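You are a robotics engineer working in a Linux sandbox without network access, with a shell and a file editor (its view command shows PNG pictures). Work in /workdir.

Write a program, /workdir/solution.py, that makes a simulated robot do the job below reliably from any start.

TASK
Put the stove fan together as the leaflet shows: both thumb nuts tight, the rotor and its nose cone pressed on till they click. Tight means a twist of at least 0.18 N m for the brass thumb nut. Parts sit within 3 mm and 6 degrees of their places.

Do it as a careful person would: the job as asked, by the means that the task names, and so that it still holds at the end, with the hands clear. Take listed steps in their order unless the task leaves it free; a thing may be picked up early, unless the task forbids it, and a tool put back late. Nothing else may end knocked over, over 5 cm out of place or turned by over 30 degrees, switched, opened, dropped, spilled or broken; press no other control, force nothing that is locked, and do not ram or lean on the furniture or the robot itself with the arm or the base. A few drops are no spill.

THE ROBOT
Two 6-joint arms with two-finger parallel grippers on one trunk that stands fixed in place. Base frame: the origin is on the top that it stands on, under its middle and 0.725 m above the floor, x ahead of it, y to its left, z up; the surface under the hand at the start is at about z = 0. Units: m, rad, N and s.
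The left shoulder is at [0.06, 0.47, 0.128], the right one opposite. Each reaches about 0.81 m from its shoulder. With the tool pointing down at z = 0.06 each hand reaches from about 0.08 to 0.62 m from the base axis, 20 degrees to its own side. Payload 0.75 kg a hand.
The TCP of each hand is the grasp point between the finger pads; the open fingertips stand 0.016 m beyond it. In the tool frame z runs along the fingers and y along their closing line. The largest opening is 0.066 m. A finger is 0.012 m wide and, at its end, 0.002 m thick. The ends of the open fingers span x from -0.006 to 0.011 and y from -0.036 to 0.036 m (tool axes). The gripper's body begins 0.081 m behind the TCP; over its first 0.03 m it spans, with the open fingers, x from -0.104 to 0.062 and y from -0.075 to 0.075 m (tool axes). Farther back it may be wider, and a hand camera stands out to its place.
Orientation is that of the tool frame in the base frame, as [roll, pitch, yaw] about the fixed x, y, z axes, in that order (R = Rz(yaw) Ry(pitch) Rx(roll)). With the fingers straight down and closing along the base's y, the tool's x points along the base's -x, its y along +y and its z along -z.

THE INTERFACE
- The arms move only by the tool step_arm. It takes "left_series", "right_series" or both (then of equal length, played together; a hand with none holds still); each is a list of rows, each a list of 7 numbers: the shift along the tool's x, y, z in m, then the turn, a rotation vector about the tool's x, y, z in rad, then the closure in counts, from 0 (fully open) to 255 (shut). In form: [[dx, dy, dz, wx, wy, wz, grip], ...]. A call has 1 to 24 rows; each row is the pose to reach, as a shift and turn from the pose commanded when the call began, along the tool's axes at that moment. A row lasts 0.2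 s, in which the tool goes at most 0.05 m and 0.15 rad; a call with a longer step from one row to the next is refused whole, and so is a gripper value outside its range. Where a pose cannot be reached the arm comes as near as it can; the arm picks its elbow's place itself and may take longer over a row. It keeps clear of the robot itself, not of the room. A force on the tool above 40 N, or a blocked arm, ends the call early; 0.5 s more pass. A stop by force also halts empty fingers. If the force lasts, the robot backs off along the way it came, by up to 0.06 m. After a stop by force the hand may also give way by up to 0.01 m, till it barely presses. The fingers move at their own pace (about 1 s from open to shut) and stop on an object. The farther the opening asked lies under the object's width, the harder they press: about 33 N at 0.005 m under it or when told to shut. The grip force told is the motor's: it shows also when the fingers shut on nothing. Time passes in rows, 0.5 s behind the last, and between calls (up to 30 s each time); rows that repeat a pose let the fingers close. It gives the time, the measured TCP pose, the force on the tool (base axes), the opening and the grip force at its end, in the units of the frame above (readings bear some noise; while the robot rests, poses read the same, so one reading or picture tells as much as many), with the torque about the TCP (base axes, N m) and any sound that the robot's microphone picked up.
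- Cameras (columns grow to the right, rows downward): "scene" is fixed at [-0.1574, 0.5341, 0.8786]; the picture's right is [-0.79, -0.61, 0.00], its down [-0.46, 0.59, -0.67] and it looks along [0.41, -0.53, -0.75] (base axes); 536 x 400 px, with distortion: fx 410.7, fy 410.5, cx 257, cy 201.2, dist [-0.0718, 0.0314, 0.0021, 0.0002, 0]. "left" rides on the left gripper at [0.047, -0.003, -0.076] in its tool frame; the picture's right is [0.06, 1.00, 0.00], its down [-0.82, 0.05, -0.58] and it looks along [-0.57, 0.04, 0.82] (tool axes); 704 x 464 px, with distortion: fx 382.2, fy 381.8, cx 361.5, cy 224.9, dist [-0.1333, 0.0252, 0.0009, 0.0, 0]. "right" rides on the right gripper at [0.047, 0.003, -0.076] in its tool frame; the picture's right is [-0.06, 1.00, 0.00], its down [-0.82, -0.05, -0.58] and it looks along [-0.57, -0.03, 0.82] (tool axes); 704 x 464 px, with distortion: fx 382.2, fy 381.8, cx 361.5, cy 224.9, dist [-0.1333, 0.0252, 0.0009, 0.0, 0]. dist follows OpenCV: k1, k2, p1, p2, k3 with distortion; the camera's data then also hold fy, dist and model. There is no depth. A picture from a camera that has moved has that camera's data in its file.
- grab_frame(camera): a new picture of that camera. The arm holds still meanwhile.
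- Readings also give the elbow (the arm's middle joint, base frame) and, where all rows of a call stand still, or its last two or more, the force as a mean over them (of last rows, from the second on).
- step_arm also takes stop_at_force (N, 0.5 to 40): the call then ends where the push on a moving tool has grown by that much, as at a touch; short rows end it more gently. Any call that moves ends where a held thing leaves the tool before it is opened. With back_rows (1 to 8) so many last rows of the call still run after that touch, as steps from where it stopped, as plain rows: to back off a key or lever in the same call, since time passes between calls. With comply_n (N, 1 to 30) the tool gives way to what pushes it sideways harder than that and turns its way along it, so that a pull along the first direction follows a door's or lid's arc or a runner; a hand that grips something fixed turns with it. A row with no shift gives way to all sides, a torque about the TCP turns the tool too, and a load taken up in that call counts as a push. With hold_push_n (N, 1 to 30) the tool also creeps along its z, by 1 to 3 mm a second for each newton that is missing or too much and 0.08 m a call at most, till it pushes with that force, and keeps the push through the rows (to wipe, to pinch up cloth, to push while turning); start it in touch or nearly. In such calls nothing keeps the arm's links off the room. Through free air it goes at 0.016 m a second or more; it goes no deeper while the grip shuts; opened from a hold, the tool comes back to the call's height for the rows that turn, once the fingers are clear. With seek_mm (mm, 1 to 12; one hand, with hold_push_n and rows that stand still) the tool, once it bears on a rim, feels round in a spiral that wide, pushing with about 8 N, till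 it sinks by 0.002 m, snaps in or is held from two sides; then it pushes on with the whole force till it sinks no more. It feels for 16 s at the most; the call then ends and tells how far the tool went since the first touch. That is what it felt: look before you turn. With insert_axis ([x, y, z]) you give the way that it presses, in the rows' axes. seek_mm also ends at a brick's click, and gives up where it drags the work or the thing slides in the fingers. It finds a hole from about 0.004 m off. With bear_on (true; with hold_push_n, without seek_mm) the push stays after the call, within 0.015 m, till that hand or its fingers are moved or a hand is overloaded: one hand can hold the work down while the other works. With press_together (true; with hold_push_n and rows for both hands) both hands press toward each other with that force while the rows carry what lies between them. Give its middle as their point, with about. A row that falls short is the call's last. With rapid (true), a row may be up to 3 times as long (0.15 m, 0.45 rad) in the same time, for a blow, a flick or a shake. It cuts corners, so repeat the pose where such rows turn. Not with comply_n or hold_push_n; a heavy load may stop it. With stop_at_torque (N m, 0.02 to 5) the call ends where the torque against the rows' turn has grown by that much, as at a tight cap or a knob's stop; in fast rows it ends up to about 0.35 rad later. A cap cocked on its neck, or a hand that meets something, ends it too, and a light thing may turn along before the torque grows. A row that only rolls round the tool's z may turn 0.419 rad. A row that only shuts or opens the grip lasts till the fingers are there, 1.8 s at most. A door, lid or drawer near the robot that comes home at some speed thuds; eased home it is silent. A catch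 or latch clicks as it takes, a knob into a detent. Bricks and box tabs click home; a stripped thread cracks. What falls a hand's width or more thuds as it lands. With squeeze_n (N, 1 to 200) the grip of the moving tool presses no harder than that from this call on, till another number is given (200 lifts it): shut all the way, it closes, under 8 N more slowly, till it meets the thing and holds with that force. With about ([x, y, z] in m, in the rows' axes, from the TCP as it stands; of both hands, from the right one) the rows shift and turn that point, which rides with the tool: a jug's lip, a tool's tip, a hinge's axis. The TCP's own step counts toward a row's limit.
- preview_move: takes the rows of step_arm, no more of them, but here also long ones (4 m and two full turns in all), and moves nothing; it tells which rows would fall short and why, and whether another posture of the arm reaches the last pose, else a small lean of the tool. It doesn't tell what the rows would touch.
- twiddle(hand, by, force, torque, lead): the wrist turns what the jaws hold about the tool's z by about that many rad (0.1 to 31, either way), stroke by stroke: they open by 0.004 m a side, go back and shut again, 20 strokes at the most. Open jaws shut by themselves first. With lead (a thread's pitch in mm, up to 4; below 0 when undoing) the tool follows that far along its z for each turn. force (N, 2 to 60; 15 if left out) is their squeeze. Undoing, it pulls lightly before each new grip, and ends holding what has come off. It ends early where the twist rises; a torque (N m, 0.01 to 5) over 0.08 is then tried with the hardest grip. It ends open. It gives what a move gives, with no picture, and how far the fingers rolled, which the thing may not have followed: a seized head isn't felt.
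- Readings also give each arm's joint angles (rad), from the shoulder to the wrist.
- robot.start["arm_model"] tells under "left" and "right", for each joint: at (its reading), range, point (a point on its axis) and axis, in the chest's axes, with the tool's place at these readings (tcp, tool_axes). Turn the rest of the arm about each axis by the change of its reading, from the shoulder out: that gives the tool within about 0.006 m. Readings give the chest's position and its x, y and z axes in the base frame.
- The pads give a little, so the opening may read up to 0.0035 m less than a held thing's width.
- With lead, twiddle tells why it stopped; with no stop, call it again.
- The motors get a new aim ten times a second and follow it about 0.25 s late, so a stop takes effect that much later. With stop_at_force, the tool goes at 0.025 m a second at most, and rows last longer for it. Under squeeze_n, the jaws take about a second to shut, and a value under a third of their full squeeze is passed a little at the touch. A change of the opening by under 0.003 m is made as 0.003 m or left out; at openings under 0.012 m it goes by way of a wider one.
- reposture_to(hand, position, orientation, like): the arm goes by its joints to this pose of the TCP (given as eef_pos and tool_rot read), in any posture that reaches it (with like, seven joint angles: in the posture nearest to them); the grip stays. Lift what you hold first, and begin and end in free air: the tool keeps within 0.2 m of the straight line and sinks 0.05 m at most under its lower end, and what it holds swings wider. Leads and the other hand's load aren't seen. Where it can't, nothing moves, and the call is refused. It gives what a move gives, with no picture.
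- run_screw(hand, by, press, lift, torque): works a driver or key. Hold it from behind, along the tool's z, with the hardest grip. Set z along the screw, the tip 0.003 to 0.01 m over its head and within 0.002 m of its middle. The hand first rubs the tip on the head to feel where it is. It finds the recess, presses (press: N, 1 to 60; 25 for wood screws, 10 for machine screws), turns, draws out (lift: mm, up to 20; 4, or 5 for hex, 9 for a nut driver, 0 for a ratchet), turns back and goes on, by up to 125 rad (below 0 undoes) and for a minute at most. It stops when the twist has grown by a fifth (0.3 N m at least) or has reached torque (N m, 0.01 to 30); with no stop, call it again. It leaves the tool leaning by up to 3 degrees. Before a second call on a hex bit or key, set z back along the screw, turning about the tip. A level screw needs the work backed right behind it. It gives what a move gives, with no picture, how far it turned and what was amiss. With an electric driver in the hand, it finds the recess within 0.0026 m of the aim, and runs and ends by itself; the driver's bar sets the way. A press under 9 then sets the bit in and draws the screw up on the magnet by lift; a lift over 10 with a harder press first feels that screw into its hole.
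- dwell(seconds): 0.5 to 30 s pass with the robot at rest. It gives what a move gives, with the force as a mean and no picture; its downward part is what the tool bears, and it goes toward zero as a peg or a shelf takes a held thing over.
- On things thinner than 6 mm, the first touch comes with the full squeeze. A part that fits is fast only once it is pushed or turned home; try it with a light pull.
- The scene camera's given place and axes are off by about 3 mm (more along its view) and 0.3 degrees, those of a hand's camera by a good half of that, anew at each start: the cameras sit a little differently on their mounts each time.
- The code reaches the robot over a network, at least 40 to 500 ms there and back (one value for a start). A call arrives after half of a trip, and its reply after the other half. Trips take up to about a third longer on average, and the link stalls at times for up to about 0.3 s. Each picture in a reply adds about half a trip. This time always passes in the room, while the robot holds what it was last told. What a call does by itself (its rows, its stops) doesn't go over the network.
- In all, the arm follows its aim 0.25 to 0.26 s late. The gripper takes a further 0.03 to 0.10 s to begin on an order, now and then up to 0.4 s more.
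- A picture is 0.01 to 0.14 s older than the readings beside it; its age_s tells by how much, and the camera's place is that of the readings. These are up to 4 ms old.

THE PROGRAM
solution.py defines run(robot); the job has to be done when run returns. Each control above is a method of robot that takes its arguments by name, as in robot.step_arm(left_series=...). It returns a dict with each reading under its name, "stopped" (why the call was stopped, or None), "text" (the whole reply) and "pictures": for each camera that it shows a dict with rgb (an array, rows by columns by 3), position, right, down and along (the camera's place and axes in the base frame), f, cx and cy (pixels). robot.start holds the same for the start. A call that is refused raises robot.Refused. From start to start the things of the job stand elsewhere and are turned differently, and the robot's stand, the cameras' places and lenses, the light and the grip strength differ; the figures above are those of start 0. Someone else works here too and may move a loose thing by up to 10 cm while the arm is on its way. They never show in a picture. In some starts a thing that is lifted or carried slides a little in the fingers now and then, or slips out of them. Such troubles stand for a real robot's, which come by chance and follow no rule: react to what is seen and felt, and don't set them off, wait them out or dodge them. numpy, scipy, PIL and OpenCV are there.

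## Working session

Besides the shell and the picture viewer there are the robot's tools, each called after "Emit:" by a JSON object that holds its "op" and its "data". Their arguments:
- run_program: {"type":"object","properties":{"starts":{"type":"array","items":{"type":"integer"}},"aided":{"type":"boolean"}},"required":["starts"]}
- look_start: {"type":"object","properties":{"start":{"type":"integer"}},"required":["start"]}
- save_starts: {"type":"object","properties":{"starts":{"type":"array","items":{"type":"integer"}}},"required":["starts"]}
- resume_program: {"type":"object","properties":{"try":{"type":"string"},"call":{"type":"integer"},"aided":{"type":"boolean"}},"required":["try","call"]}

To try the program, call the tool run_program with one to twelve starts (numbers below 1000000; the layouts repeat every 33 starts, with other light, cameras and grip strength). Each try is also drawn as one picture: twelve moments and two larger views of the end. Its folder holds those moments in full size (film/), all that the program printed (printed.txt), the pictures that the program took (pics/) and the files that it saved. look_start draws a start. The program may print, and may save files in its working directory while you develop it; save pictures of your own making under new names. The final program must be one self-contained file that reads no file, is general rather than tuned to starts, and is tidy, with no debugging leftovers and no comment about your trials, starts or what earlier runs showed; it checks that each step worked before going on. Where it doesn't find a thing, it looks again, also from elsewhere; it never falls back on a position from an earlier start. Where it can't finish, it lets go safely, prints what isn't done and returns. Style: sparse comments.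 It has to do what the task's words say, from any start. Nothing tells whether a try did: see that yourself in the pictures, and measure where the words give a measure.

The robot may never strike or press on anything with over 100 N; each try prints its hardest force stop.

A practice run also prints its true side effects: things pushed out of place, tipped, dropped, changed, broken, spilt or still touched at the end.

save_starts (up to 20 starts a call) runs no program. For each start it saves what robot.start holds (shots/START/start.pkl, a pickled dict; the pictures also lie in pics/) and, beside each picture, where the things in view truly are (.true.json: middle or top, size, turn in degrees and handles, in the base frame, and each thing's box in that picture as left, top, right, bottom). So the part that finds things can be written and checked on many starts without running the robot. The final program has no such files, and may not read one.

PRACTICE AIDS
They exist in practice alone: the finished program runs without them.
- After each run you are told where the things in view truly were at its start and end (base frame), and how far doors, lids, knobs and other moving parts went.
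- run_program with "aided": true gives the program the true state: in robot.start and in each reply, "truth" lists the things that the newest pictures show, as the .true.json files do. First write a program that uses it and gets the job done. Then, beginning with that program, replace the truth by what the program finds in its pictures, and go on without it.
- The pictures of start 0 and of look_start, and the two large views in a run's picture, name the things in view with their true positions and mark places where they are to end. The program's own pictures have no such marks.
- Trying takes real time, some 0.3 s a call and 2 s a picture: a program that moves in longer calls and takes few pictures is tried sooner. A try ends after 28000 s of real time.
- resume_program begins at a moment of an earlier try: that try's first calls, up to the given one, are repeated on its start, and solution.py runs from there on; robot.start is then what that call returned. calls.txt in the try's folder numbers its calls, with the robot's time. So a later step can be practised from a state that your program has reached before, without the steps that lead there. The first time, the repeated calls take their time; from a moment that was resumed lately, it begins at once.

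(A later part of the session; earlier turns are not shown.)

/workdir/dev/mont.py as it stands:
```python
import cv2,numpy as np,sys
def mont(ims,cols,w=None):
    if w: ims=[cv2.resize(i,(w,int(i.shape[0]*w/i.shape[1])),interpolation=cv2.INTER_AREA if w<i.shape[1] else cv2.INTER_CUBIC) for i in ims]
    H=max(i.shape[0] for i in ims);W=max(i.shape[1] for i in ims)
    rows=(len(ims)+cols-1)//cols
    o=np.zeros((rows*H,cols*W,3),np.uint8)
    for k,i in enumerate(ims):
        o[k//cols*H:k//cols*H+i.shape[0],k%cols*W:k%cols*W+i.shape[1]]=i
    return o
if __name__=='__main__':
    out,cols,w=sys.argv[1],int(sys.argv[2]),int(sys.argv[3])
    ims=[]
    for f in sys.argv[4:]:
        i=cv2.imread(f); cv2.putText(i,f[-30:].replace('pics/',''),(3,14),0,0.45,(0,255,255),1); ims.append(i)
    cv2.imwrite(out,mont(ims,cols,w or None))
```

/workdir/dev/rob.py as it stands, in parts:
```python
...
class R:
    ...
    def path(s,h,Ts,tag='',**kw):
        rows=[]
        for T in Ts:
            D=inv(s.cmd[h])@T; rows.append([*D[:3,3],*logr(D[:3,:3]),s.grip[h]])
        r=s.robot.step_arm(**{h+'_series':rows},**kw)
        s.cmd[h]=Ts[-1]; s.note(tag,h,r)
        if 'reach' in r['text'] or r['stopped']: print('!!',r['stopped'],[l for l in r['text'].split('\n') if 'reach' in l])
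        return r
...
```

View /workdir/view/m1.png

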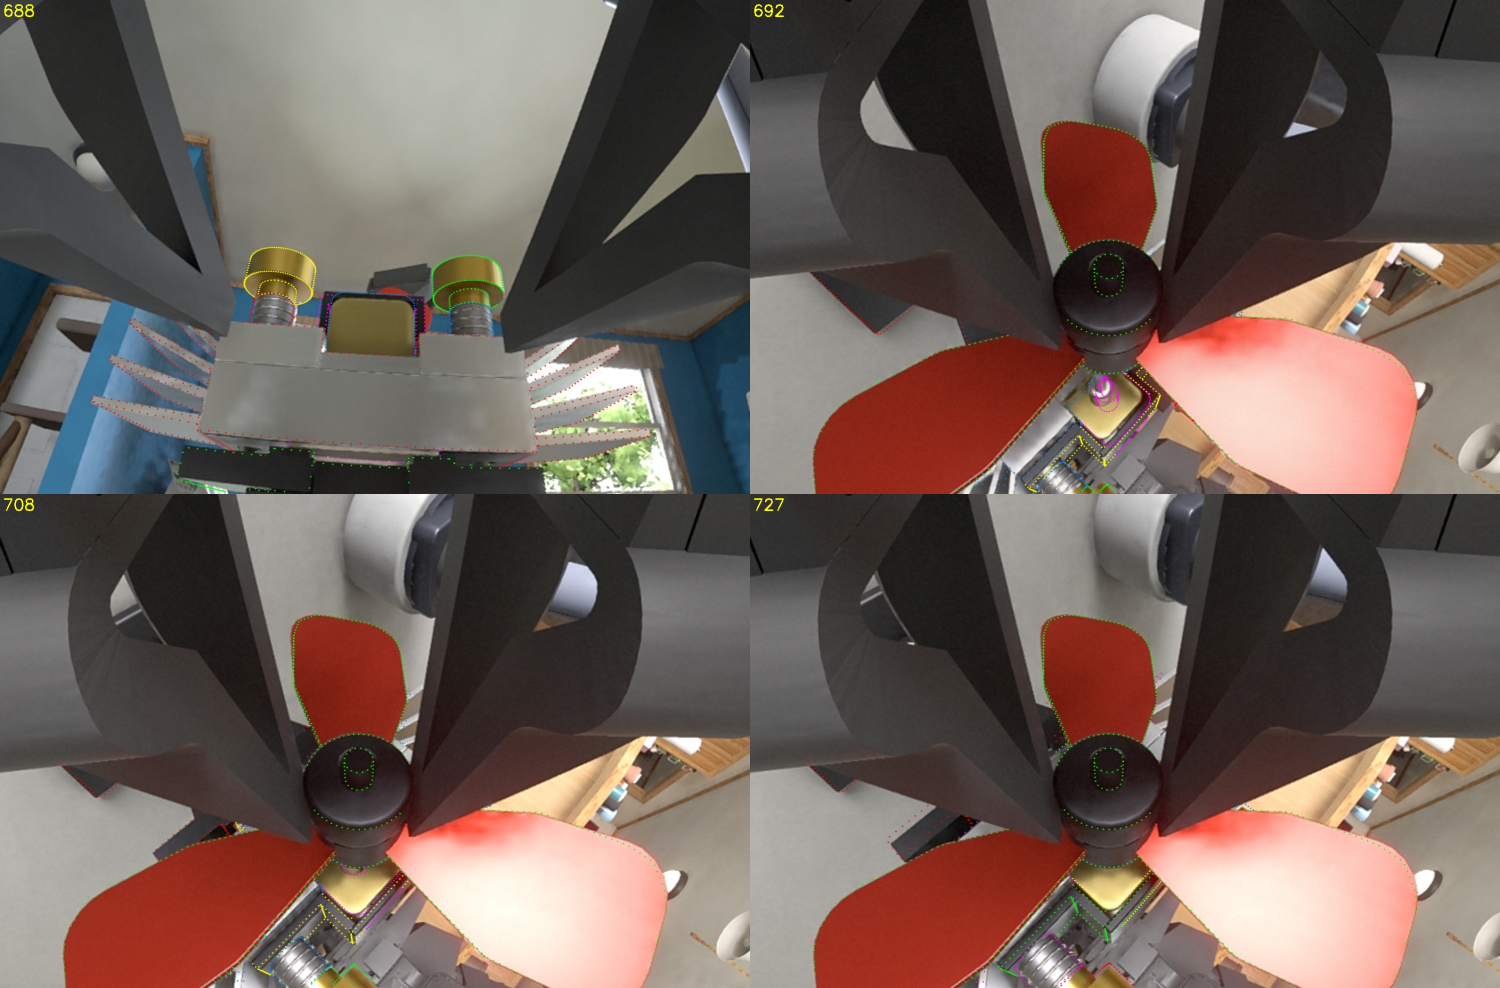

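```bash
cd /workdir; python3 - <<'EOF'
import cv2,sys
sys.path.insert(0,'dev')
from mont import mont
r='runs/021_start12/'
ims=[]
for n in (692,694,696,708,721,727):
    im=cv2.imread(r+'dbg/%04d.jpg'%n)[560:928,470:880].copy(); im=((im/255.)**0.7*255).astype('uint8'); cv2.putText(im,str(n),(5,25),0,0.8,(0,255,255),2); ims.append(im)
cv2.imwrite('view/m1.png',mont(ims,3,500))
EOF
```

```text
(no output)
```

View /workdir/view/m1.png

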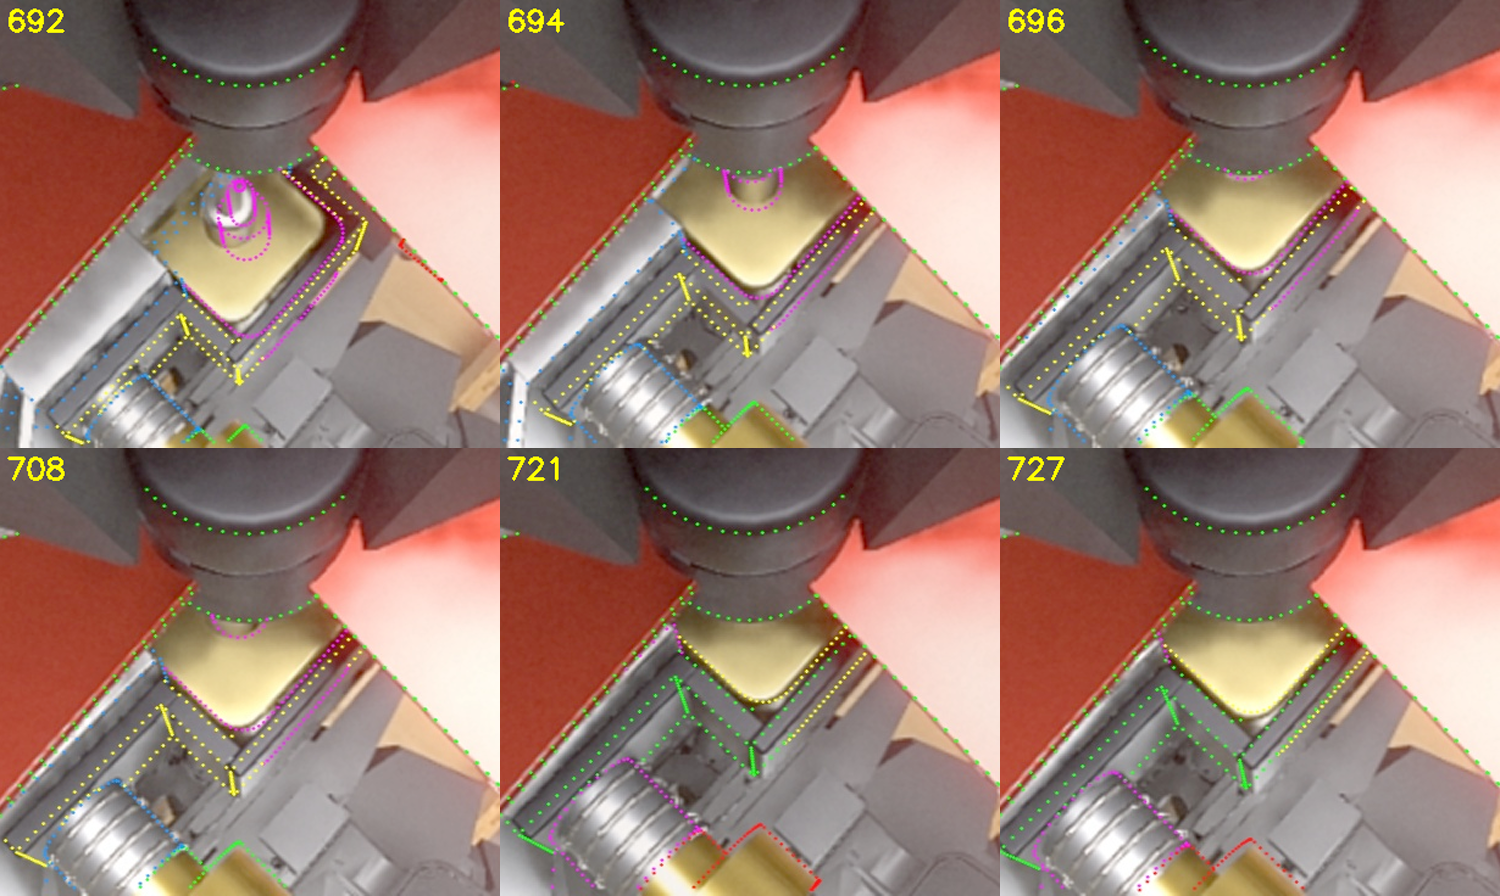

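```bash
cd /workdir/src; wc -l *.py; cat a_geom.py b_shapes.py c_view.py
```

```text
  113 a_geom.py
  142 b_shapes.py
  151 c_view.py
  389 d_arm.py
  139 e_scene.py
  222 f_hands.py
  370 g_fan.py
   59 tail_dev.py
   27 tail_exp.py
    6 tail_survey.py
 1618 total
"""Puts the stove fan together with two arms, guided by the hand cameras.

Solid models of the parts are fitted to the edges in the pictures. One Kalman filter
takes these fits and learns both where the parts are and how far each arm's readings are off.
"""
import cv2
import numpy as np
from scipy.spatial import ConvexHull
from scipy.spatial.distance import cdist
from scipy.spatial.transform import Rotation

MM = 0.001
PI = np.pi
UP = np.array([0.0, 0.0, 1.0])
DOWN = np.diag([-1.0, 1.0, -1.0])
FAR = 90  # widest search for an outline, in pixels


class Failed(Exception):
    """A step that did not work out."""


class Lost(Failed):
    """A thing is not where it was thought to be."""

    def __init__(self, thing, how):
        super().__init__(f'the {thing.kind} {how}')
        self.thing = thing


# ---------------------------------------------------------------- geometry

def rot(w):
    return Rotation.from_rotvec(w).as_matrix()


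def rotvec(R):
    return Rotation.from_matrix(R).as_rotvec()


def about(axis, angle):
    """Rotation matrices about the x, y or z axis (0, 1, 2), for one angle or many."""
    i, j = (axis + 1) % 3, (axis + 2) % 3
    R = np.zeros(np.shape(angle) + (3, 3))
    R[..., axis, axis] = 1
    R[..., i, i] = R[..., j, j] = np.cos(angle)
    R[..., j, i] = np.sin(angle)
    R[..., i, j] = -R[..., j, i]
    return R


def pose(R=np.eye(3), p=(0, 0, 0)):
    T = np.zeros(np.shape(R)[:-2] + (4, 4))
    T[..., :3, :3], T[..., :3, 3], T[..., 3, 3] = R, p, 1
    return T


def shift(x=0.0, y=0.0, z=0.0):
    return pose(p=(x, y, z))


def turn(axis, angle):
    return pose(about(axis, angle))


def inv(T):
    return pose(T[:3, :3].T, -T[:3, :3].T @ T[:3, 3])


def twist(x):
    return pose(rot(x[3:]), x[:3])


def untwist(T):
    return np.r_[T[:3, 3], rotvec(T[:3, :3])]


def adjoint(T):
    R = T[:3, :3]
    return np.block([[R, np.cross(T[:3, 3], R.T).T], [np.zeros((3, 3)), R]])


def apply(T, P):
    return P @ np.swapaxes(T[..., :3, :3], -1, -2) + (T[..., None, :3, 3] if T.ndim > 2 else T[:3, 3])


def norm(v):
    return np.linalg.norm(v, axis=-1)


def unit(v):
    return v / (norm(v)[..., None] + 1e-12)


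def wrap(a):
    return (a + PI) % (2 * PI) - PI


def yaw(T):
    return np.arctan2(T[1, 0] - T[0, 1], T[0, 0] + T[1, 1])


def tilt(T):
    return np.arccos(np.clip(T[2, 2], -1, 1))


def upright(T):
    return pose(about(2, yaw(T)), T[:3, 3])


def between(A, B, s):
    return A @ twist(untwist(inv(A) @ B) * s)


# ---------------------------------------------------------------- models (mm, origin at the bottom centre)

def box(x0, x1, y0, y1, z0, z1):
    return np.array([[x, y, z] for x in (x0, x1) for y in (y0, y1) for z in (z0, z1)], float)


def ring(r, z, x=0.0, n=32):
    a = np.arange(n) * 2 * PI / n
    return np.c_[x + r * np.cos(a), r * np.sin(a), np.full(n, float(z))]


def lathe(profile, x=0.0, n=32):
    return np.vstack([ring(r, z, x, n) for r, z in profile])


def forward(solid, z):
    """Lays a solid of revolution along -y at height z."""
    return solid @ about(0, PI / 2).T + [0, 0, z]


def prism(xz, half):
    return np.array([[x, y, z] for x, z in xz for y in (-half, half)], float)


class Shape:
    """A union of convex solids with the rims of its holes, sampled along every edge that may show."""

    def __init__(self, solids, rims=(), step=1.5):
        solids = [s * MM for s in solids]
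        corners = np.vstack(solids)
        self.middle = (corners.min(0) + corners.max(0)) / 2
        self.radius, self.size = norm(corners[:, :2]).max(), norm(corners - self.middle).max()
        planes, edges, self.skins = [], [], []
        for v in solids:
            hull = ConvexHull(v)
            self.skins.append(v if len(v) > 24 else np.unique(np.linspace(v[:, None], v[None], 7).reshape(-1, 3), axis=0))
            eq = hull.equations
            planes.append(eq[np.unique(np.round(eq * [1e4, 1e4, 1e4, 1e6]), axis=0, return_index=True)[1]])
            for f, (tri, others) in enumerate(zip(hull.simplices, hull.neighbors)):
                for k, g in enumerate(others):
                    bend = eq[f, :3] @ eq[g, :3]
                    if g > f and bend < 0.99999:
                        edges.append((v[tri[k - 1]], v[tri[k - 2]], eq[f, :3], eq[g, :3], bend > 0.8, False))
        for v in rims:
            edges += [(v[k - 1] * MM, v[k] * MM, UP, UP, False, True) for k in range(len(v))]
        self.planes = np.vstack(planes)
        self.first = np.cumsum([0] + [len(p) for p in planes[:-1]])
        rows = []
        for a, b, n1, n2, smooth, rim in edges:
            steps = norm(b - a) / MM / step
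            n = max(1, round(steps))
            rows += [np.r_[a + (k + 0.5) / n * (b - a), unit(b - a), n1, n2, smooth, rim, min(1, steps / n)]
                     for k in range(n)]
        P, D, n1, n2, (smooth, rim, weight) = *np.split(np.array(rows)[:, :12], 4, axis=1), np.array(rows)[:, 12:].T
        buried = sum(self.distance(P + 1e-4 * (np.cos(a) * n1 + np.sin(a) * np.cross(D, n1))) < 0
                     for a in (np.arange(12) + 0.5) * PI / 6)
        keep = (rim > 0) | ((buried < 12) & ((buried != 6) | (smooth > 0)))
        self.P, self.D, self.n1, self.n2 = P[keep], D[keep], n1[keep], n2[keep]
        self.smooth, self.weight = smooth[keep] > 0, weight[keep]

    def distance(self, P):
        """A lower bound of each point's distance, negative inside."""
        return np.maximum.reduceat(P @ self.planes[:, :3].T + self.planes[:, 3], self.first, axis=1).min(1)

    def hides(self, P, eye):
        a = P @ self.planes[:, :3].T + self.planes[:, 3] + 5e-5
        b = self.planes[:, :3] @ eye + self.planes[:, 3] + 5e-5
        t = a / (a - b + 1e-15)
        enter = np.maximum.reduceat(np.where(a > 0, np.where(b > 0, 2, t), 0), self.first, axis=1)
        leave = np.minimum.reduceat(np.where(b > 0, t, 1), self.first, axis=1)
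        return (enter < leave).any(1)

    def visible(self, eye):
        sight = eye - self.P
        front1, front2 = (self.n1 * sight).sum(1) > 0, (self.n2 * sight).sum(1) > 0
        k = np.flatnonzero(np.where(self.smooth, front1 ^ front2, front1 | front2))
        return k[~self.hides(self.P[k], eye)] if len(k) else k


def stand_shape():
    solids = [box(-59.3, 59.3, -41.4, 41.4, 0, 7.5), box(-46, 46, -17.9, 17.9, 100, 108),
              prism([(-33.6, 7.5), (33.6, 7.5), (-10.9, 45), (10.9, 45)], 17.4),
              prism([(-29.8, 100), (29.8, 100), (-10.9, 45), (10.9, 45)], 17.4),
              forward(lathe([(11.5, 17.4), (11.5, 21.7)]), 26.1)]
    for s in (-1, 1):
        solids += [lathe([(2.8, 108), (2.8, 173.8), (1.6, 175)], s * 36, 16),
                   box(s * 12.1, s * 46, -23.9, 23.9, 100, 108), box(s * 20.5, s * 23.5, -23.9, 23.9, 108, 110)]
        solids += [box(s * 12.1, s * 23.5, t * 20.5, t * 23.9, 108, 110) for t in (-1, 1)]
    return Shape(solids, step=2.5)


def rest_solids():
    return [box(-9.85, 9.85, -34.7, 34.7, 0, 14)] + [box(-29.9, 29.9, s * 26.2, s * 34.8, 0, 3.6) for s in (-1, 1)]


def sink_shape():
    solids = [box(-14.5, 14.5, -20, 20, 0, 20.2)]
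    for s in (-1, 1):
        solids += [box(s * 14.5, s * 46, -20, 20, 0, 33), box(-14.5, 14.5, s * 13.45, s * 20, 20.2, 25.2)]
        for root, x, z in ((2.25, 80, 4.8), (9.4, 79.1, 17.75), (17.7, 77.1, 30.6), (24.3, 74.2, 42.9), (31, 70.5, 55)):
            n = 0.9 * unit(np.array([root - z, x - 46]))
            solids.append(prism([(p + a * n) * [s, 1] for p in ((45, root), (x, z)) for a in (-1, 1)], 20))
    return Shape(solids, [ring(3.65, 33, s * 36, 16) for s in (-1, 1)], 2.5)


def motor_shape():
    body = [(sx * (9.7 + 4.3 * np.cos(a)), 14 + sz * (9.7 + 4.3 * np.sin(a)))
            for a in np.arange(5) * PI / 8 for sx in (-1, 1) for sz in (-1, 1)]
    return Shape([prism(body, 13), forward(lathe([(4.35, 13), (4.35, 26.6)], n=24), 14),
                  forward(lathe([(2.1, 26.6), (2.1, 38.2), (0.8, 41)], n=16), 14)], step=1.0)


def strap_shape():
    solids = [box(-17.85, 17.85, -10.85, 10.85, 15, 18.2)]
    for s in (-1, 1):
        solids += [box(s * 15, s * 17.85, -10.85, 10.85, 0, 15), box(s * 17.85, s * 46, -10.85, 10.85, 0, 4.2)]
    return Shape(solids, [ring(4, 4.2, s * 36.1, 16) for s in (-1, 1)])


def rotor_shape():
    outline = ((8, 5.5), (41, 18.3), (63.5, 19.2), (71, 17.7), (76, 11.6), (77, 7))
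    blade = np.array([(x, s * y, z) for x, y in outline for s in (-1, 1) for z in (-0.5, 0.5)])
    blade = blade @ about(0, 0.28).T + [0, 0, 7]
    return Shape([lathe([(12.1, 0), (12.1, 24.6)]), lathe([(3, 24.6), (3, 32)], n=16)]
                 + [blade @ about(2, k * 2 * PI / 3).T for k in range(3)])


SHAPES = {
    'stand': stand_shape(), 'sink': sink_shape(), 'motor': motor_shape(), 'strap': strap_shape(),
    'rotor': rotor_shape(), 'tile': Shape([box(-20, 20, -20, 20, 0, 4)]), 'rest': Shape(rest_solids()),
    'tile on rest': Shape(rest_solids() + [box(-20, 20, -20, 20, 14, 18)]),
    'spacer': Shape([lathe([(7.5, 0), (7.5, 13.7)])], [ring(3.5, 13.7, n=16)], 1.0),
    'nut': Shape([lathe([(13, 5.5), (13, 16)]), lathe([(7, 0), (7, 5.5)])], [ring(3.25, 16, n=16)], 1.0),
    'cone': Shape([lathe([(11, 0), (11, 9.7), (9.1, 13), (6.1, 17), (2, 19)])], step=1.0),
    'leaflet': Shape([prism([(-117, 0), (118, 236), (118, 0)], 210) @ about(2, PI / 2).T], step=8),
}
FIXTURES = Shape([lathe([(55, 0), (55, 130)], n=12), prism([(-30, 130), (30, 130), (-170, 600), (-100, 600)], 28)]
                 + [lathe([(110, 0), (110, 20)], 60, 12) + [0, s * 470, 0] for s in (-1, 1)]
                 + [lathe([(70, 0), (70, 150)], 60, 12) + [0, s * 470, 0] for s in (-1, 1)], step=500)
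FINGER = np.array([(-32, 6.8, -50), (-3, 0.5, 14), (7, 0.5, 14), (7, 2, 14), (20.5, 22, -41), (30, 22, -53)]) * MM


# ---------------------------------------------------------------- pictures

class View:
    """One picture. All poses given to it are in the camera's frame."""

    def __init__(self, picture):
        self.rgb = picture['rgb']
        self.f = np.array([picture['f'], picture.get('fy', picture['f'])])
        self.c = np.array([picture['cx'], picture['cy']])
        self.k = np.array(picture.get('dist', np.zeros(5)), float)
        self.image = cv2.GaussianBlur(self.rgb.astype(np.float32) / 255, (0, 0), 0.6)
        self.free = np.ones(self.rgb.shape[:2], bool)
        self.maps = self.cues = None

    def mask_fingers(self, tool, width):
        covered = np.zeros(self.free.shape, np.uint8)
        h, w = covered.shape
        for side in (-1, 1):
            corners = apply(tool, (FINGER + [0, width / 2, 0]) * [1, side, 1])
            line = self.project(np.vstack([np.linspace(a, b, 6) for a, b in zip(corners, corners[1:])]))
            edge = w / 2 + np.sign(line[-1, 0] - line[0, 0]) * 3 * w
            line = np.vstack([line, [[edge, line[-1, 1]], [edge, 3 * h], [line[0, 0], 3 * h]]])
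            cv2.fillPoly(covered, [np.rint(line).astype(np.int32)], 1)
        self.free = cv2.dilate(covered, cv2.getStructuringElement(cv2.MORPH_ELLIPSE, (13, 13))) == 0

    def project(self, P):
        n = P[..., :2] / np.maximum(P[..., 2:], 1e-3)
        n = n * np.minimum(1, 2.0 / (norm(n)[..., None] + 1e-9))
        x, y, k = n[..., 0], n[..., 1], self.k
        r = x * x + y * y
        g = 1 + r * (k[0] + r * (k[1] + r * k[4]))
        return np.stack([x * g + 2 * k[2] * x * y + k[3] * (r + 2 * x * x),
                         y * g + k[2] * (r + 2 * y * y) + 2 * k[3] * x * y], -1) * self.f + self.c

    def rays(self, uv):
        uv = np.array(uv, float).reshape(-1, 2)
        P = np.c_[(uv - self.c) / self.f, np.ones(len(uv))]
        for _ in range(12):
            P[:, :2] += (uv - self.project(P)) / self.f
        return unit(P)

    def sees(self, uv):
        h, w = self.free.shape
        u, v = np.rint(uv[..., 0]).astype(int), np.rint(uv[..., 1]).astype(int)
        return (u > 1) & (u < w - 2) & (v > 1) & (v < h - 2) & self.free[np.clip(v, 0, h - 1), np.clip(u, 0, w - 1)]

    def outline(self, shape, T, blockers=()):
        """The model's edge points in sight: points, pixels, normals, weights, and the share not hidden."""
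        k = shape.visible(inv(T)[:3, 3])
        P = apply(T, shape.P[k])
        uv = self.project(P)
        along = self.project(P + 1e-4 * shape.D[k] @ T[:3, :3].T) - uv
        weight = shape.weight[k] * np.minimum(norm(along) * P[:, 2] / 1e-4 / self.f[0], 1)
        ok = self.sees(uv) & (P[:, 2] > 0.02)
        for other, To in blockers:
            if ok.any():
                back = inv(To)
                ok[ok] = ~other.hides(apply(back, P[ok]), back[:3, 3])
        along = unit(along[ok])
        return shape.P[k[ok]], uv[ok], np.c_[-along[:, 1], along[:, 0]], weight[ok], weight[ok].sum() / (weight.sum() + 1e-9)

    def edges(self, uv, normals, reach):
        """Offset and strength of the likeliest picture edge along each normal."""
        d = np.arange(-reach - 1.5, reach + 1.6, 0.5)
        line = uv[:, None] + d[:, None] * normals[:, None]
        profile = 0
        for side in (-1.3, 0, 1.3):
            g = (line + side * normals[:, None, ::-1] * [1, -1]).astype(np.float32)
            profile = profile + cv2.remap(self.image, g[..., 0], g[..., 1], cv2.INTER_LINEAR,
                                          borderMode=cv2.BORDER_REPLICATE) / 3
        slope = np.sqrt(((profile[:, 2:] - profile[:, :-2]) ** 2).mean(2))
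        a, b, c, d = slope[:, :-2], slope[:, 1:-1], slope[:, 2:], d[2:-2]
        e = b / (profile[:, 2:-2].mean(2) + 0.15)
        strength = ((b >= a) & (b > c) & self.sees(line[:, 2:-2])) * e * e / (e * e + 0.025 ** 2) * (1 + np.minimum(e, 0.3))
        best = np.arange(len(uv)), (strength * np.exp(-0.5 * (d / (0.7 * reach)) ** 2)).argmax(1)
        a, b, c = a[best], b[best], c[best]
        return d[best[1]] + 0.25 * np.clip((a - c) / np.minimum(a - 2 * b + c, -1e-9), -1, 1), np.minimum(strength[best], 1)

    def fit(self, shape, T, prior, spread, reaches, blockers=()):
        """Refines T under the given prior. Returns the pose, the edges' information and a score from 0 to 1."""
        stiffness = np.linalg.inv(spread)
        for reach in reaches:
            P, uv, normals, weight, _ = self.outline(shape, T, blockers)
            if weight.sum() < 6:
                return T, np.zeros((6, 6)), 0.0
            d, strength = self.edges(uv, normals, reach)
            seen = apply(T, P)
            J = np.stack([((self.project(seen + 1e-6 * e) - uv) * normals).sum(1) / 1e-6 for e in T[:3, :3].T], 1)
            J = np.c_[J, np.cross(P, J)]
            off, x = untwist(inv(prior) @ T), np.zeros(6)
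            for _ in range(4):
                w = weight * strength / (1 + ((d - J @ x) / max(0.25 * reach, 0.7)) ** 2) ** 2
                info = J.T @ (J * w[:, None])
                x = np.linalg.solve(info + stiffness, J.T @ (w * d) - stiffness @ off)
            T = T @ twist(x)
        return T, info, (weight * strength * np.exp(-0.5 * (d - J @ x) ** 2)).sum() / weight.sum()

    def edge_maps(self):
        """Blurred edge strength for twelve edge directions, padded all round."""
        if self.maps is None:
            image = cv2.GaussianBlur(np.log(self.image + 0.15), (0, 0), 0.7)
            gx, gy = cv2.Sobel(image, -1, 1, 0) / 8, cv2.Sobel(image, -1, 0, 1) / 8
            a, b = (gx * gx - gy * gy).mean(2), 2 * (gx * gy).mean(2)
            e, angle = np.hypot(a, b), 0.5 * np.arctan2(b, a)
            e = e / (e + 0.02 ** 2) * self.free
            maps = np.stack([cv2.GaussianBlur(cv2.dilate(np.float32(e * np.cos(angle - k * PI / 12) ** 16), None), (0, 0), 1.2)
                             for k in range(12)])
            self.maps = np.pad(maps - 0.7 * maps.mean(0), ((0, 0), (FAR, FAR), (FAR, FAR)))
        return self.maps

    def slide(self, shape, T, reach, blockers=(), count=120):
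        """Slides the model's outline over the picture. Returns the best score and the pose there."""
        _, uv, normals, weight, share = self.outline(shape, T, blockers)
        if weight.sum() < 6:
            return 0.0, T
        pick = np.searchsorted(np.cumsum(weight), (np.arange(count) + 0.5) / count * weight.sum())
        direction = np.rint(np.arctan2(normals[pick, 1], normals[pick, 0]) * 12 / PI).astype(int) % 12
        reach, maps = min(int(reach), FAR), self.edge_maps()
        size = 2 * reach + 1
        votes = np.zeros((size, size), np.float32)
        for (x, y), k in zip(np.rint(uv[pick]).astype(int) + FAR - reach, direction):
            votes += maps[k, y:y + size, x:x + size]
        y, x = np.unravel_index(votes.argmax(), votes.shape)
        middle = uv[pick].mean(0)
        a, b = self.rays([middle, middle + [x - reach, y - reach]])
        return votes.max() / count, pose(rot(np.cross(a, b))) @ T

    def cue(self, colour):
        """How much each pixel looks like a part of this colour, with the table's grey taken as neutral."""
        if not self.cues:
            log = np.log(self.image + 0.04)
            light = log.mean(2)
            table = np.median(log[self.free & (light >= np.percentile(light[self.free], 55))], axis=0)
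            r, g, b = np.moveaxis(log - table, 2, 0)
            fine = abs(cv2.GaussianBlur(light, (0, 0), 1) - cv2.GaussianBlur(light, (0, 0), 3))
            levels = {'dark': (-0.6 - (r + g + b) / 3) / 0.4, 'red': (r - g - 0.45) / 0.3, 'grey': (fine - 0.012) / 0.04,
                      'yellow': np.minimum((r - b - 0.25) / 0.3, (0.5 - r + g) / 0.15)}
            self.cues = {name: np.uint8(255 * np.clip(level, 0, 1)) for name, level in levels.items()}
        return self.cues[colour]

    def uncovered(self, others):
        """The pixels that neither the fingers nor these shapes cover."""
        covered = np.zeros(self.free.shape, np.uint8)
        for shape, T in others:
            for skin in shape.skins:
                P = apply(T, skin)
                if (P[:, 2] > 0.02).any():
                    cv2.fillConvexPoly(covered, cv2.convexHull(np.rint(self.project(P[P[:, 2] > 0.02])).astype(np.int32)), 1)
        return self.free & (cv2.dilate(covered, np.ones((9, 9))) == 0)
```

```bash
cd /workdir/src; cat d_arm.py
```

```text
# ---------------------------------------------------------------- arms

CHAIN = ((2, (0, 0, 0)), (1, (0, 0, 0)), (1, (0.0595, 0, 0.3)), (2, (0, 0, 0.3)), (1, (0, 0, 0)), (2, (0, 0, 0.1997)))
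LOWEST = np.array([-2.9, -1.7, 0.4, -2.9, -1.75, -2.93])
HIGHEST = np.array([2.9, 1.15, 3.0, 2.9, 2.12, 2.93])
SOFT = np.array([0, 3.0, 1.7, 3.0, 3.3, 0]) * 1e-3  # rad per N m of gravity
DROOP = np.array([0, 2.0, 0.5, 0, 0, 0]) * 1e-3
STICK = np.array([2, 7, 7, 3, 4, 2]) * 1e-3  # half the friction band
STICK_LOAD = np.array([0, 1.7, 0, 0, 0, 0]) * 1e-3
GAINS = np.array([43, 265, 227, 10, 37, 10.4])  # N m per rad
SHOULDER, WRIST = np.eye(6)[[1, 5]]
OPEN = 0.066
PADS = np.array([0, 0, 0.01])
ARM_ERRORS = np.r_[15, 15, 20, 40, 40, 50,  # joint offsets
                   6, 6, 5, 6, 6, 1,  # base
                   1.3, 1.3, 1.5, 3, 3, 3,  # camera
                   0.1, 1.5, 2, 3, 5, 0.1,  # sag under gravity
                   [0.5] * 6] * 1e-3  # encoder rounding


def links(q):
    """The frame behind each joint, from the shoulder."""
    T, frames = np.eye(4), []
    for j, (axis, offset) in enumerate(CHAIN):
        T = T @ pose(about(axis, q[..., j]), offset)
        frames.append(T)
    return frames


def screws(frames):
    axes = np.array([T[:3, axis] for T, (axis, _) in zip(frames, CHAIN)])
    return np.c_[np.cross([T[:3, 3] for T in frames], axes), axes].T


def gravity(q, load=0.0):
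    """Each joint's torque from the weight that it carries."""
    frames = links(q)
    S, torque = screws(frames), np.zeros(6)
    for link, at, mass in ((1, (0.03, 0, 0.15), 0.8), (2, (0, 0, 0.15), 0.7), (4, (0, 0, 0.1), 0.2),
                           (5, (-0.01, 0, -0.1), 0.7), (5, (0, 0, 0.01), load)):
        weight = -9.81 * mass * UP
        torque[:link + 1] += (np.r_[weight, np.cross(apply(frames[link], np.array(at)), weight)] @ S)[:link + 1]
    return torque


def postures(T):
    """The joint angles, elbow up, that put the tool at T (from the shoulder)."""
    upper, bend = np.hypot(0.3, 0.0595), np.arctan2(0.0595, 0.3)
    wrist = T[:3, 3] - 0.1997 * T[:3, 2]
    c = (wrist @ wrist - upper ** 2 - 0.09) / (0.6 * upper)
    if abs(c) >= 1:
        return []
    e, swing = np.arccos(c), np.arctan2(wrist[1], wrist[0])
    lean = np.arctan2(norm(wrist[:2]), wrist[2]) - np.arctan2(0.3 * np.sin(e), upper + 0.3 * c)
    M = (about(2, swing) @ about(1, lean + e)).T @ T[:3, :3]
    a, b, c = np.arctan2(M[1, 2], M[0, 2]), tilt(M), np.arctan2(M[2, 1], -M[2, 0])
    return [np.array([swing, lean - bend, e + bend, *hand]) for hand in ((a, b, c), (wrap(a + PI), -b, wrap(c + PI)))]


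def hand_spheres(width):
    """Spheres (x, y, z, radius) that cover the gripper, in the tool frame."""
    balls = [(x, y, -103, 22) for x in (-15, 15) for y in (-54, -18, 18, 54)]
    balls += [(x, y, z, 22) for x in (-82, -50, 41) for y in (-10, 10) for z in (-103, -135)]
    balls += [(0, 0, z, 42) for z in (-135, -170, -205)]
    for side in (-1, 1):
        for z, half, thick in ((13, 4, 2.5), (6, 5, 3), (-2, 6, 4), (-12, 8, 5.5), (-24, 10, 7.5), (-40, 13, 10), (-62, 18, 14)):
            balls += [(2 + s * half, side * (width / MM / 2 + thick), z, thick) for s in (-1, 0, 1)]
    return np.array(balls) * MM


class Arm:
    """One arm. Joint angles have the right arm's signs; poses are true poses as far as they are known."""

    trim = np.zeros(6)

    def __init__(self, robot, name, belief):
        start = robot.start
        self.robot, self.name = robot, name
        self.side = 1 if name == 'left' else -1
        self.signs = np.array([-self.side, 1, 1, -self.side, 1, -self.side])
        self.shoulder = shift(*np.add(start['arm_model'][name]['point'][1], start['chest position']))
        self.error = np.zeros(len(ARM_ERRORS))
        self.error[19:21] = 1e-3
        self.rows = belief.add(self, ARM_ERRORS)
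        self.grip, self.load, self.held_width = 0, 0.0, 0.0
        self.held = self.hold = self.command = self.mount = None
        self.read(start)

    def correct(self, change):
        self.error = self.error + change

    def read(self, reply):
        self.reply = reply
        self.width = reply[self.name + '_width']
        q = np.delete(reply[self.name + '_joint angles'], 2) * self.signs
        frames = [self.shoulder @ T for T in links(q)]
        S, at = screws(frames), frames[5][:3, 3]
        J = S[:3] + np.cross(S[3:].T, at).T
        self.q = q + J.T @ np.linalg.solve(J @ J.T + 0.05 * np.eye(3), reply[self.name + '_eef_pos'] - at)
        return reply

    def base(self):
        return self.shoulder @ twist(self.error[6:12])

    def bias(self, q):
        return self.error[:6] + self.error[18:24] * gravity(q, self.load) + self.error[24:]

    def tool(self, q=None):
        q = self.q if q is None else q
        return self.base() @ links(q + self.bias(q))[5]

    def lens(self):
        return self.mount @ twist(self.error[12:18])

    def eye(self):
        return self.tool() @ self.lens()

    def eye_jacobian(self):
        """How the camera moves in the base frame with each of the arm's errors."""
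        S = screws([self.base() @ T for T in links(self.q + self.bias(self.q))])
        return np.hstack([S, adjoint(self.base()), adjoint(self.eye()), S * gravity(self.q, self.load), S])

    def reach(self, T, near=None):
        """Joint angles for the tool pose T, or None."""
        found = [q - self.bias(q) for q in postures(inv(self.base()) @ T)]
        found = [q for q in found if (q > LOWEST).all() and (q < HIGHEST).all()]
        if near is None:
            return min((q for q in found if abs(q[3]) < 1.9), key=lambda q: abs(q[3]), default=None)
        return min((q for q in found if abs(q - near).max() < 1.5), key=lambda q: norm(q - near), default=None)

    def joints(self, T):
        q = self.reach(T, self.q)
        if q is None:
            raise Failed(f'the {self.name} arm cannot reach its goal')
        return q

    def spheres(self, q, width=None):
        """Centres (for one posture or many) and radii of spheres that cover the arm and what it holds."""
        frames = links(q + self.error[:6])
        hand = hand_spheres(self.width if width is None else width)
        if self.held:
            hand = np.vstack([hand, np.pad(apply(self.hold, self.held.shape.P[::7]), ((0, 0), (0, 1)))])
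        forearm = np.linspace(0, 0.3, 7)[:, None] * UP
        centres = np.concatenate([apply(frames[2], forearm), apply(frames[5], hand[:, :3])], -2)
        return apply(self.base(), centres), np.r_[np.full(7, 0.04), hand[:, 3]]

    def aim(self, q, way):
        """The command at which the joints come to rest at q after moving this way (0: held still)."""
        torque = gravity(q, self.load)
        return q - DROOP - SOFT * torque + way * (STICK + STICK_LOAD * abs(torque))

    def jump(self, q):
        """Goes by the joints, through free air."""
        command = self.aim(q, np.sign(q - self.q) * (abs(q - self.q) > 0.01))
        T = self.shoulder @ links(command)[5]
        try:
            reply = self.robot.reposture_to(hand=self.name, position=T[:3, 3].tolist(),
                                            orientation=Rotation.from_matrix(T[:3, :3]).as_euler('xyz').tolist(),
                                            like=np.insert(command * self.signs, 2, 0).tolist())
        except self.robot.Refused as refusal:
            if self.command is None:
                raise Failed(f'the {self.name} arm may not move: {refusal}')
            return self.send([command])
        self.finish(reply, command)

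    def finish(self, reply, command, may_stop=False):
        self.read(reply)
        self.command = None if reply['stopped'] else command
        if self.held and self.width < self.held_width - 0.005:
            thing, self.held, self.load = self.held, None, 0.0
            thing.T = self.tool() @ self.hold
            raise Lost(thing, 'slipped out of the fingers')
        if reply['stopped'] and not may_stop:
            raise Failed(f"the {self.name} arm was stopped: {reply['stopped']}")

    def series(self, commands):
        back = inv(links(self.command)[5])
        return {self.name + '_series': [[*untwist(back @ links(c)[5]).tolist(), self.grip] for c in commands]}

    def send(self, commands):
        """Plays joint commands, one a row, with rows added where a step is long."""
        if self.command is None:
            self.jump(self.q)
        path = []
        for before, after in zip([self.command] + commands, commands):
            step = untwist(inv(links(before)[5]) @ links(after)[5])
            n = int(max(norm(step[:3]) / 0.035, norm(step[3:]) / 0.12, abs(after - before).max() / 0.2)) + 1
            path += list(np.linspace(before, after, n + 1)[1:])
        for k in range(0, len(path), 24):
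            self.finish(self.robot.step_arm(**self.series(path[k:k + 24])), path[k:k + 24][-1])

    def follow(self, path, relax=True):
        """Moves through joint angles, leaning each command against its joint's friction."""
        path = np.array([self.q] + list(path))
        moving = np.ptp(path, axis=0) > 0.003
        ways = np.sign(np.diff(path, axis=0)) * moving
        commands = [self.aim(self.q, 0.7 * ways[0])] + [self.aim(q, way) for q, way in zip(path[1:], ways)]
        self.send(commands + [commands[-1]] + [self.aim(path[-1], 0.5 * ways[-1])] * relax)

    def glide(self, q):
        """Goes by the joints, gently."""
        self.follow(np.linspace(self.q, q, 2 + int(abs((q - self.q) / [1, 1, 1, 2, 2, 3]).max() / 0.04))[1:])

    def line(self, goal, step=0.008, start=None):
        """Moves the tool along a straight line."""
        start = self.tool() if start is None else start
        span = untwist(inv(start) @ goal)
        n = int(max(norm(span[:3]), 0.1 * norm(span[3:])) / step) + 1
        self.follow([self.joints(between(start, goal, (k + 1) / n)) for k in range(n)])

    def roll(self, angle, step=0.4, **options):
        """Turns the wrist alone. Returns whether it was stopped."""
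        n = int(abs(angle) / step) + 1
        rows = [[0, 0, 0, 0, 0, angle * min(k + 1, n) / n, self.grip] for k in range(n + 1)]
        self.finish(self.robot.step_arm(**{self.name + '_series': rows}, **options), self.command + angle * WRIST, bool(options))
        return bool(self.reply['stopped'])

    def pressing(self, force, torque=(0, 0, 0), q=None):
        """The command with which the tool bears on something with this force and torque."""
        q = self.q if q is None else q
        give = np.r_[force, torque] @ self.point_jacobian(q, PADS) / GAINS
        return self.aim(q, np.clip(give / STICK, -0.5, 0.5)) + give

    def relax(self):
        self.send([self.aim(self.q, 0)] * 2)

    def point_jacobian(self, q, point):
        """How a point of the tool moves and the tool turns with each joint."""
        frames = [self.base() @ T for T in links(q + self.bias(q))]
        S = screws(frames)
        return np.vstack([S[:3] + np.cross(S[3:].T, apply(frames[5], point)).T, S[3:]])

    def hover(self, goal, point, rise):
        """The posture from which the shoulder alone lowers a point of the tool by `rise` to its goal."""
        q = self.joints(goal)
        return q + SHOULDER * rise / self.point_jacobian(q, point)[2, 1]

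    def nudge(self, target, which):
        """Backs the chosen joints off and lands them anew, always from the same side, while friction holds the others."""
        way = np.array([1, -1, -1, 1, 1, 1]) * which
        goal = np.where(which, target - self.trim, self.q)
        self.send([self.aim(goal - way * 0.016, -way)] * 2
                  + [self.aim(goal - way * back, way) for back in (0.012, 0.008, 0.004, 0, 0)] + [self.aim(goal, 0)])
        self.trim = self.trim + 0.4 * which * np.clip(self.q - target, -0.01, 0.01)

    def settle(self, goal, point, within, lean=0.02, least=0.002, level=False):
        """Brings a point of the tool in line with its goal, at least `least` short of it.

        The rest of the way is down by the shoulder alone, or along the fingers if the hand is level."""
        ideal = self.joints(goal)
        J = self.point_jacobian(ideal, point)
        if level:
            J = np.kron(np.eye(2), goal[:3, :3].T) @ J
            short, retreat = -J[2], -np.linalg.inv(J)[:, 2]
        else:
            short, retreat = J[2], SHOULDER / J[2, 1]
            J = J - np.outer(J[:, 1], J[2]) / J[2, 1]
        for _ in range(20):
            off = self.q - ideal
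            miss = J @ off
            DBG('settle', miss, off, short @ off)
            if norm(miss[:2]) < within and norm(miss[3:5]) < lean and abs(miss[5]) < 15 * within + level and short @ off > least:
                return
            change = -np.linalg.solve(J[[0, 1, 5], 3:], miss[[0, 1, 5]])
            target = self.q + np.r_[0, 0, 0, change]
            which = abs(target - self.q) > np.array([1, 1, 1, 2.5, 2.5, 10]) * within
            if short @ off < least:
                target, which = ideal + (least + 0.004) * retreat, retreat != 0
            elif not which.any() or norm((miss + J[:, 3:] @ change)[3:5]) > lean:
                target, which = ideal, abs(off) > np.array([0.002, 0.005 if level else 9, 0.005, 0.003, 0.003, 0.01])
            self.nudge(target, which)

    def lower(self, height, point, push):
        """Lowers a point of the tool by the shoulder alone, pushing with about `push` N at most. Returns what is left."""
        lever = -self.point_jacobian(self.q, point)[2, 1]
        give = 0.005 + push * lever / GAINS[1]
        command = self.aim(self.q, SHOULDER)
        for _ in range(30):
            left = apply(self.tool(), point)[2] - height
            excess = command[1] - self.aim(self.q, SHOULDER)[1]
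            DBG('lower', left, excess)
            if left < 0.0008 or excess > give:
                break
            step = max(min(0.8 * left / lever, give + 0.003 - excess), 0.002)
            before, command = command, self.aim(self.q, 0)
            command[1] = before[1] + step
            self.send(list(np.linspace(before, command, 2 + int(step / 0.005))[1:]) + [command])
        return left

    def set_fingers(self, width):
        self.grip = int(round(255 * np.clip(1 - width / OPEN, 0, 1)))
        still = self.aim(self.q, 0) if self.command is None else self.command
        self.send([still] * 3)

    def photograph(self, belief):
        picture = self.robot.grab_frame(camera=self.name)['pictures'][self.name]
        axes = Rotation.from_matrix(np.c_[picture['right'], picture['down'], picture['along']]).as_matrix()
        camera = inv(self.shoulder) @ pose(axes, picture['position'])
        if self.mount is None:
            self.mount = inv(links(self.q)[5]) @ camera
        for _ in range(2):
            frames = links(self.q)
            S = adjoint(inv(frames[5])) @ screws(frames)
            miss = untwist(inv(frames[5]) @ camera @ inv(self.mount))
            self.q = self.q + np.linalg.solve(S.T @ S + 1e-3 * np.eye(6), S.T @ miss)
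        view = View(picture)
        view.arm, view.q = self, self.q
        view.mask_fingers(inv(self.lens()), self.width)
        self.recall(view, belief)
        return view

    def recall(self, view, belief):
        """Takes the arm as standing where it took this picture."""
        self.q = view.q
        self.error = np.r_[self.error[:24], np.zeros(6)]
        belief.reset(self.rows[24:], ARM_ERRORS[24:])


# ---------------------------------------------------------------- what is known

class Belief:
    """The joint covariance of the arms' errors and the things' poses."""

    def __init__(self):
        self.P, self.members = np.zeros((0, 0)), []

    def add(self, member, sigma):
        rows = len(self.P) + np.arange(len(sigma))
        self.P = np.pad(self.P, (0, len(sigma)))
        self.members.append(member)
        self.reset(rows, sigma)
        return rows

    def reset(self, rows, sigma):
        self.P[rows, :] = self.P[:, rows] = 0
        self.loosen(rows, sigma)

    def loosen(self, rows, sigma):
        self.P[rows, rows] += np.square(sigma)

    def save(self):
        return self.P.copy(), [(member, dict(vars(member))) for member in self.members]

    def restore(self, saved):
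        self.P, self.members = saved[0].copy(), [member for member, _ in saved[1]]
        for member, state in saved[1]:
            vars(member).update(state)

    def tie(self, thing, parent, sigma):
        """The thing's place now follows from its parent's, within sigma."""
        A = adjoint(inv(thing.T) @ parent.T)
        self.P[thing.rows] = A @ self.P[parent.rows]
        self.P[:, thing.rows] = self.P[:, parent.rows] @ A.T
        self.loosen(thing.rows, sigma)

    def shake(self, things, sigma):
        """These things may have moved together, by a twist of the first."""
        G = np.zeros((len(self.P), 6))
        for thing in things:
            G[thing.rows] = adjoint(inv(thing.T) @ things[0].T) * sigma
        self.P += G @ G.T

    def expect(self, arm, thing):
        """The thing's pose before the camera, its Jacobian and its covariance."""
        H = np.zeros((6, len(self.P)))
        H[:, arm.rows] = -adjoint(inv(thing.T)) @ arm.eye_jacobian()
        H[:, thing.rows] = np.eye(6)
        return inv(arm.eye()) @ thing.T, H, H @ self.P @ H.T + np.diag(thing.roughness ** 2)

    def update(self, H, spread, offset, info):
        gain = self.P @ H.T
        change = gain @ np.linalg.solve(spread, offset)
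        self.P -= gain @ info @ np.linalg.inv(np.eye(6) + spread @ info) @ gain.T
        self.P = (self.P + self.P.T) / 2
        for member in self.members:
            member.correct(change[member.rows])


class Thing:
    def __init__(self, kind, T, sigma, belief):
        self.kind, self.shape, self.T = kind, SHAPES[kind], T
        self.rows = belief.add(self, sigma)
        self.roughness = np.repeat([0.15, 1.5], 3) * (0.02 if kind == 'leaflet' else 0.001)
        self.present, self.mounted = True, False

    def correct(self, change):
        self.T = self.T @ twist(change)
```

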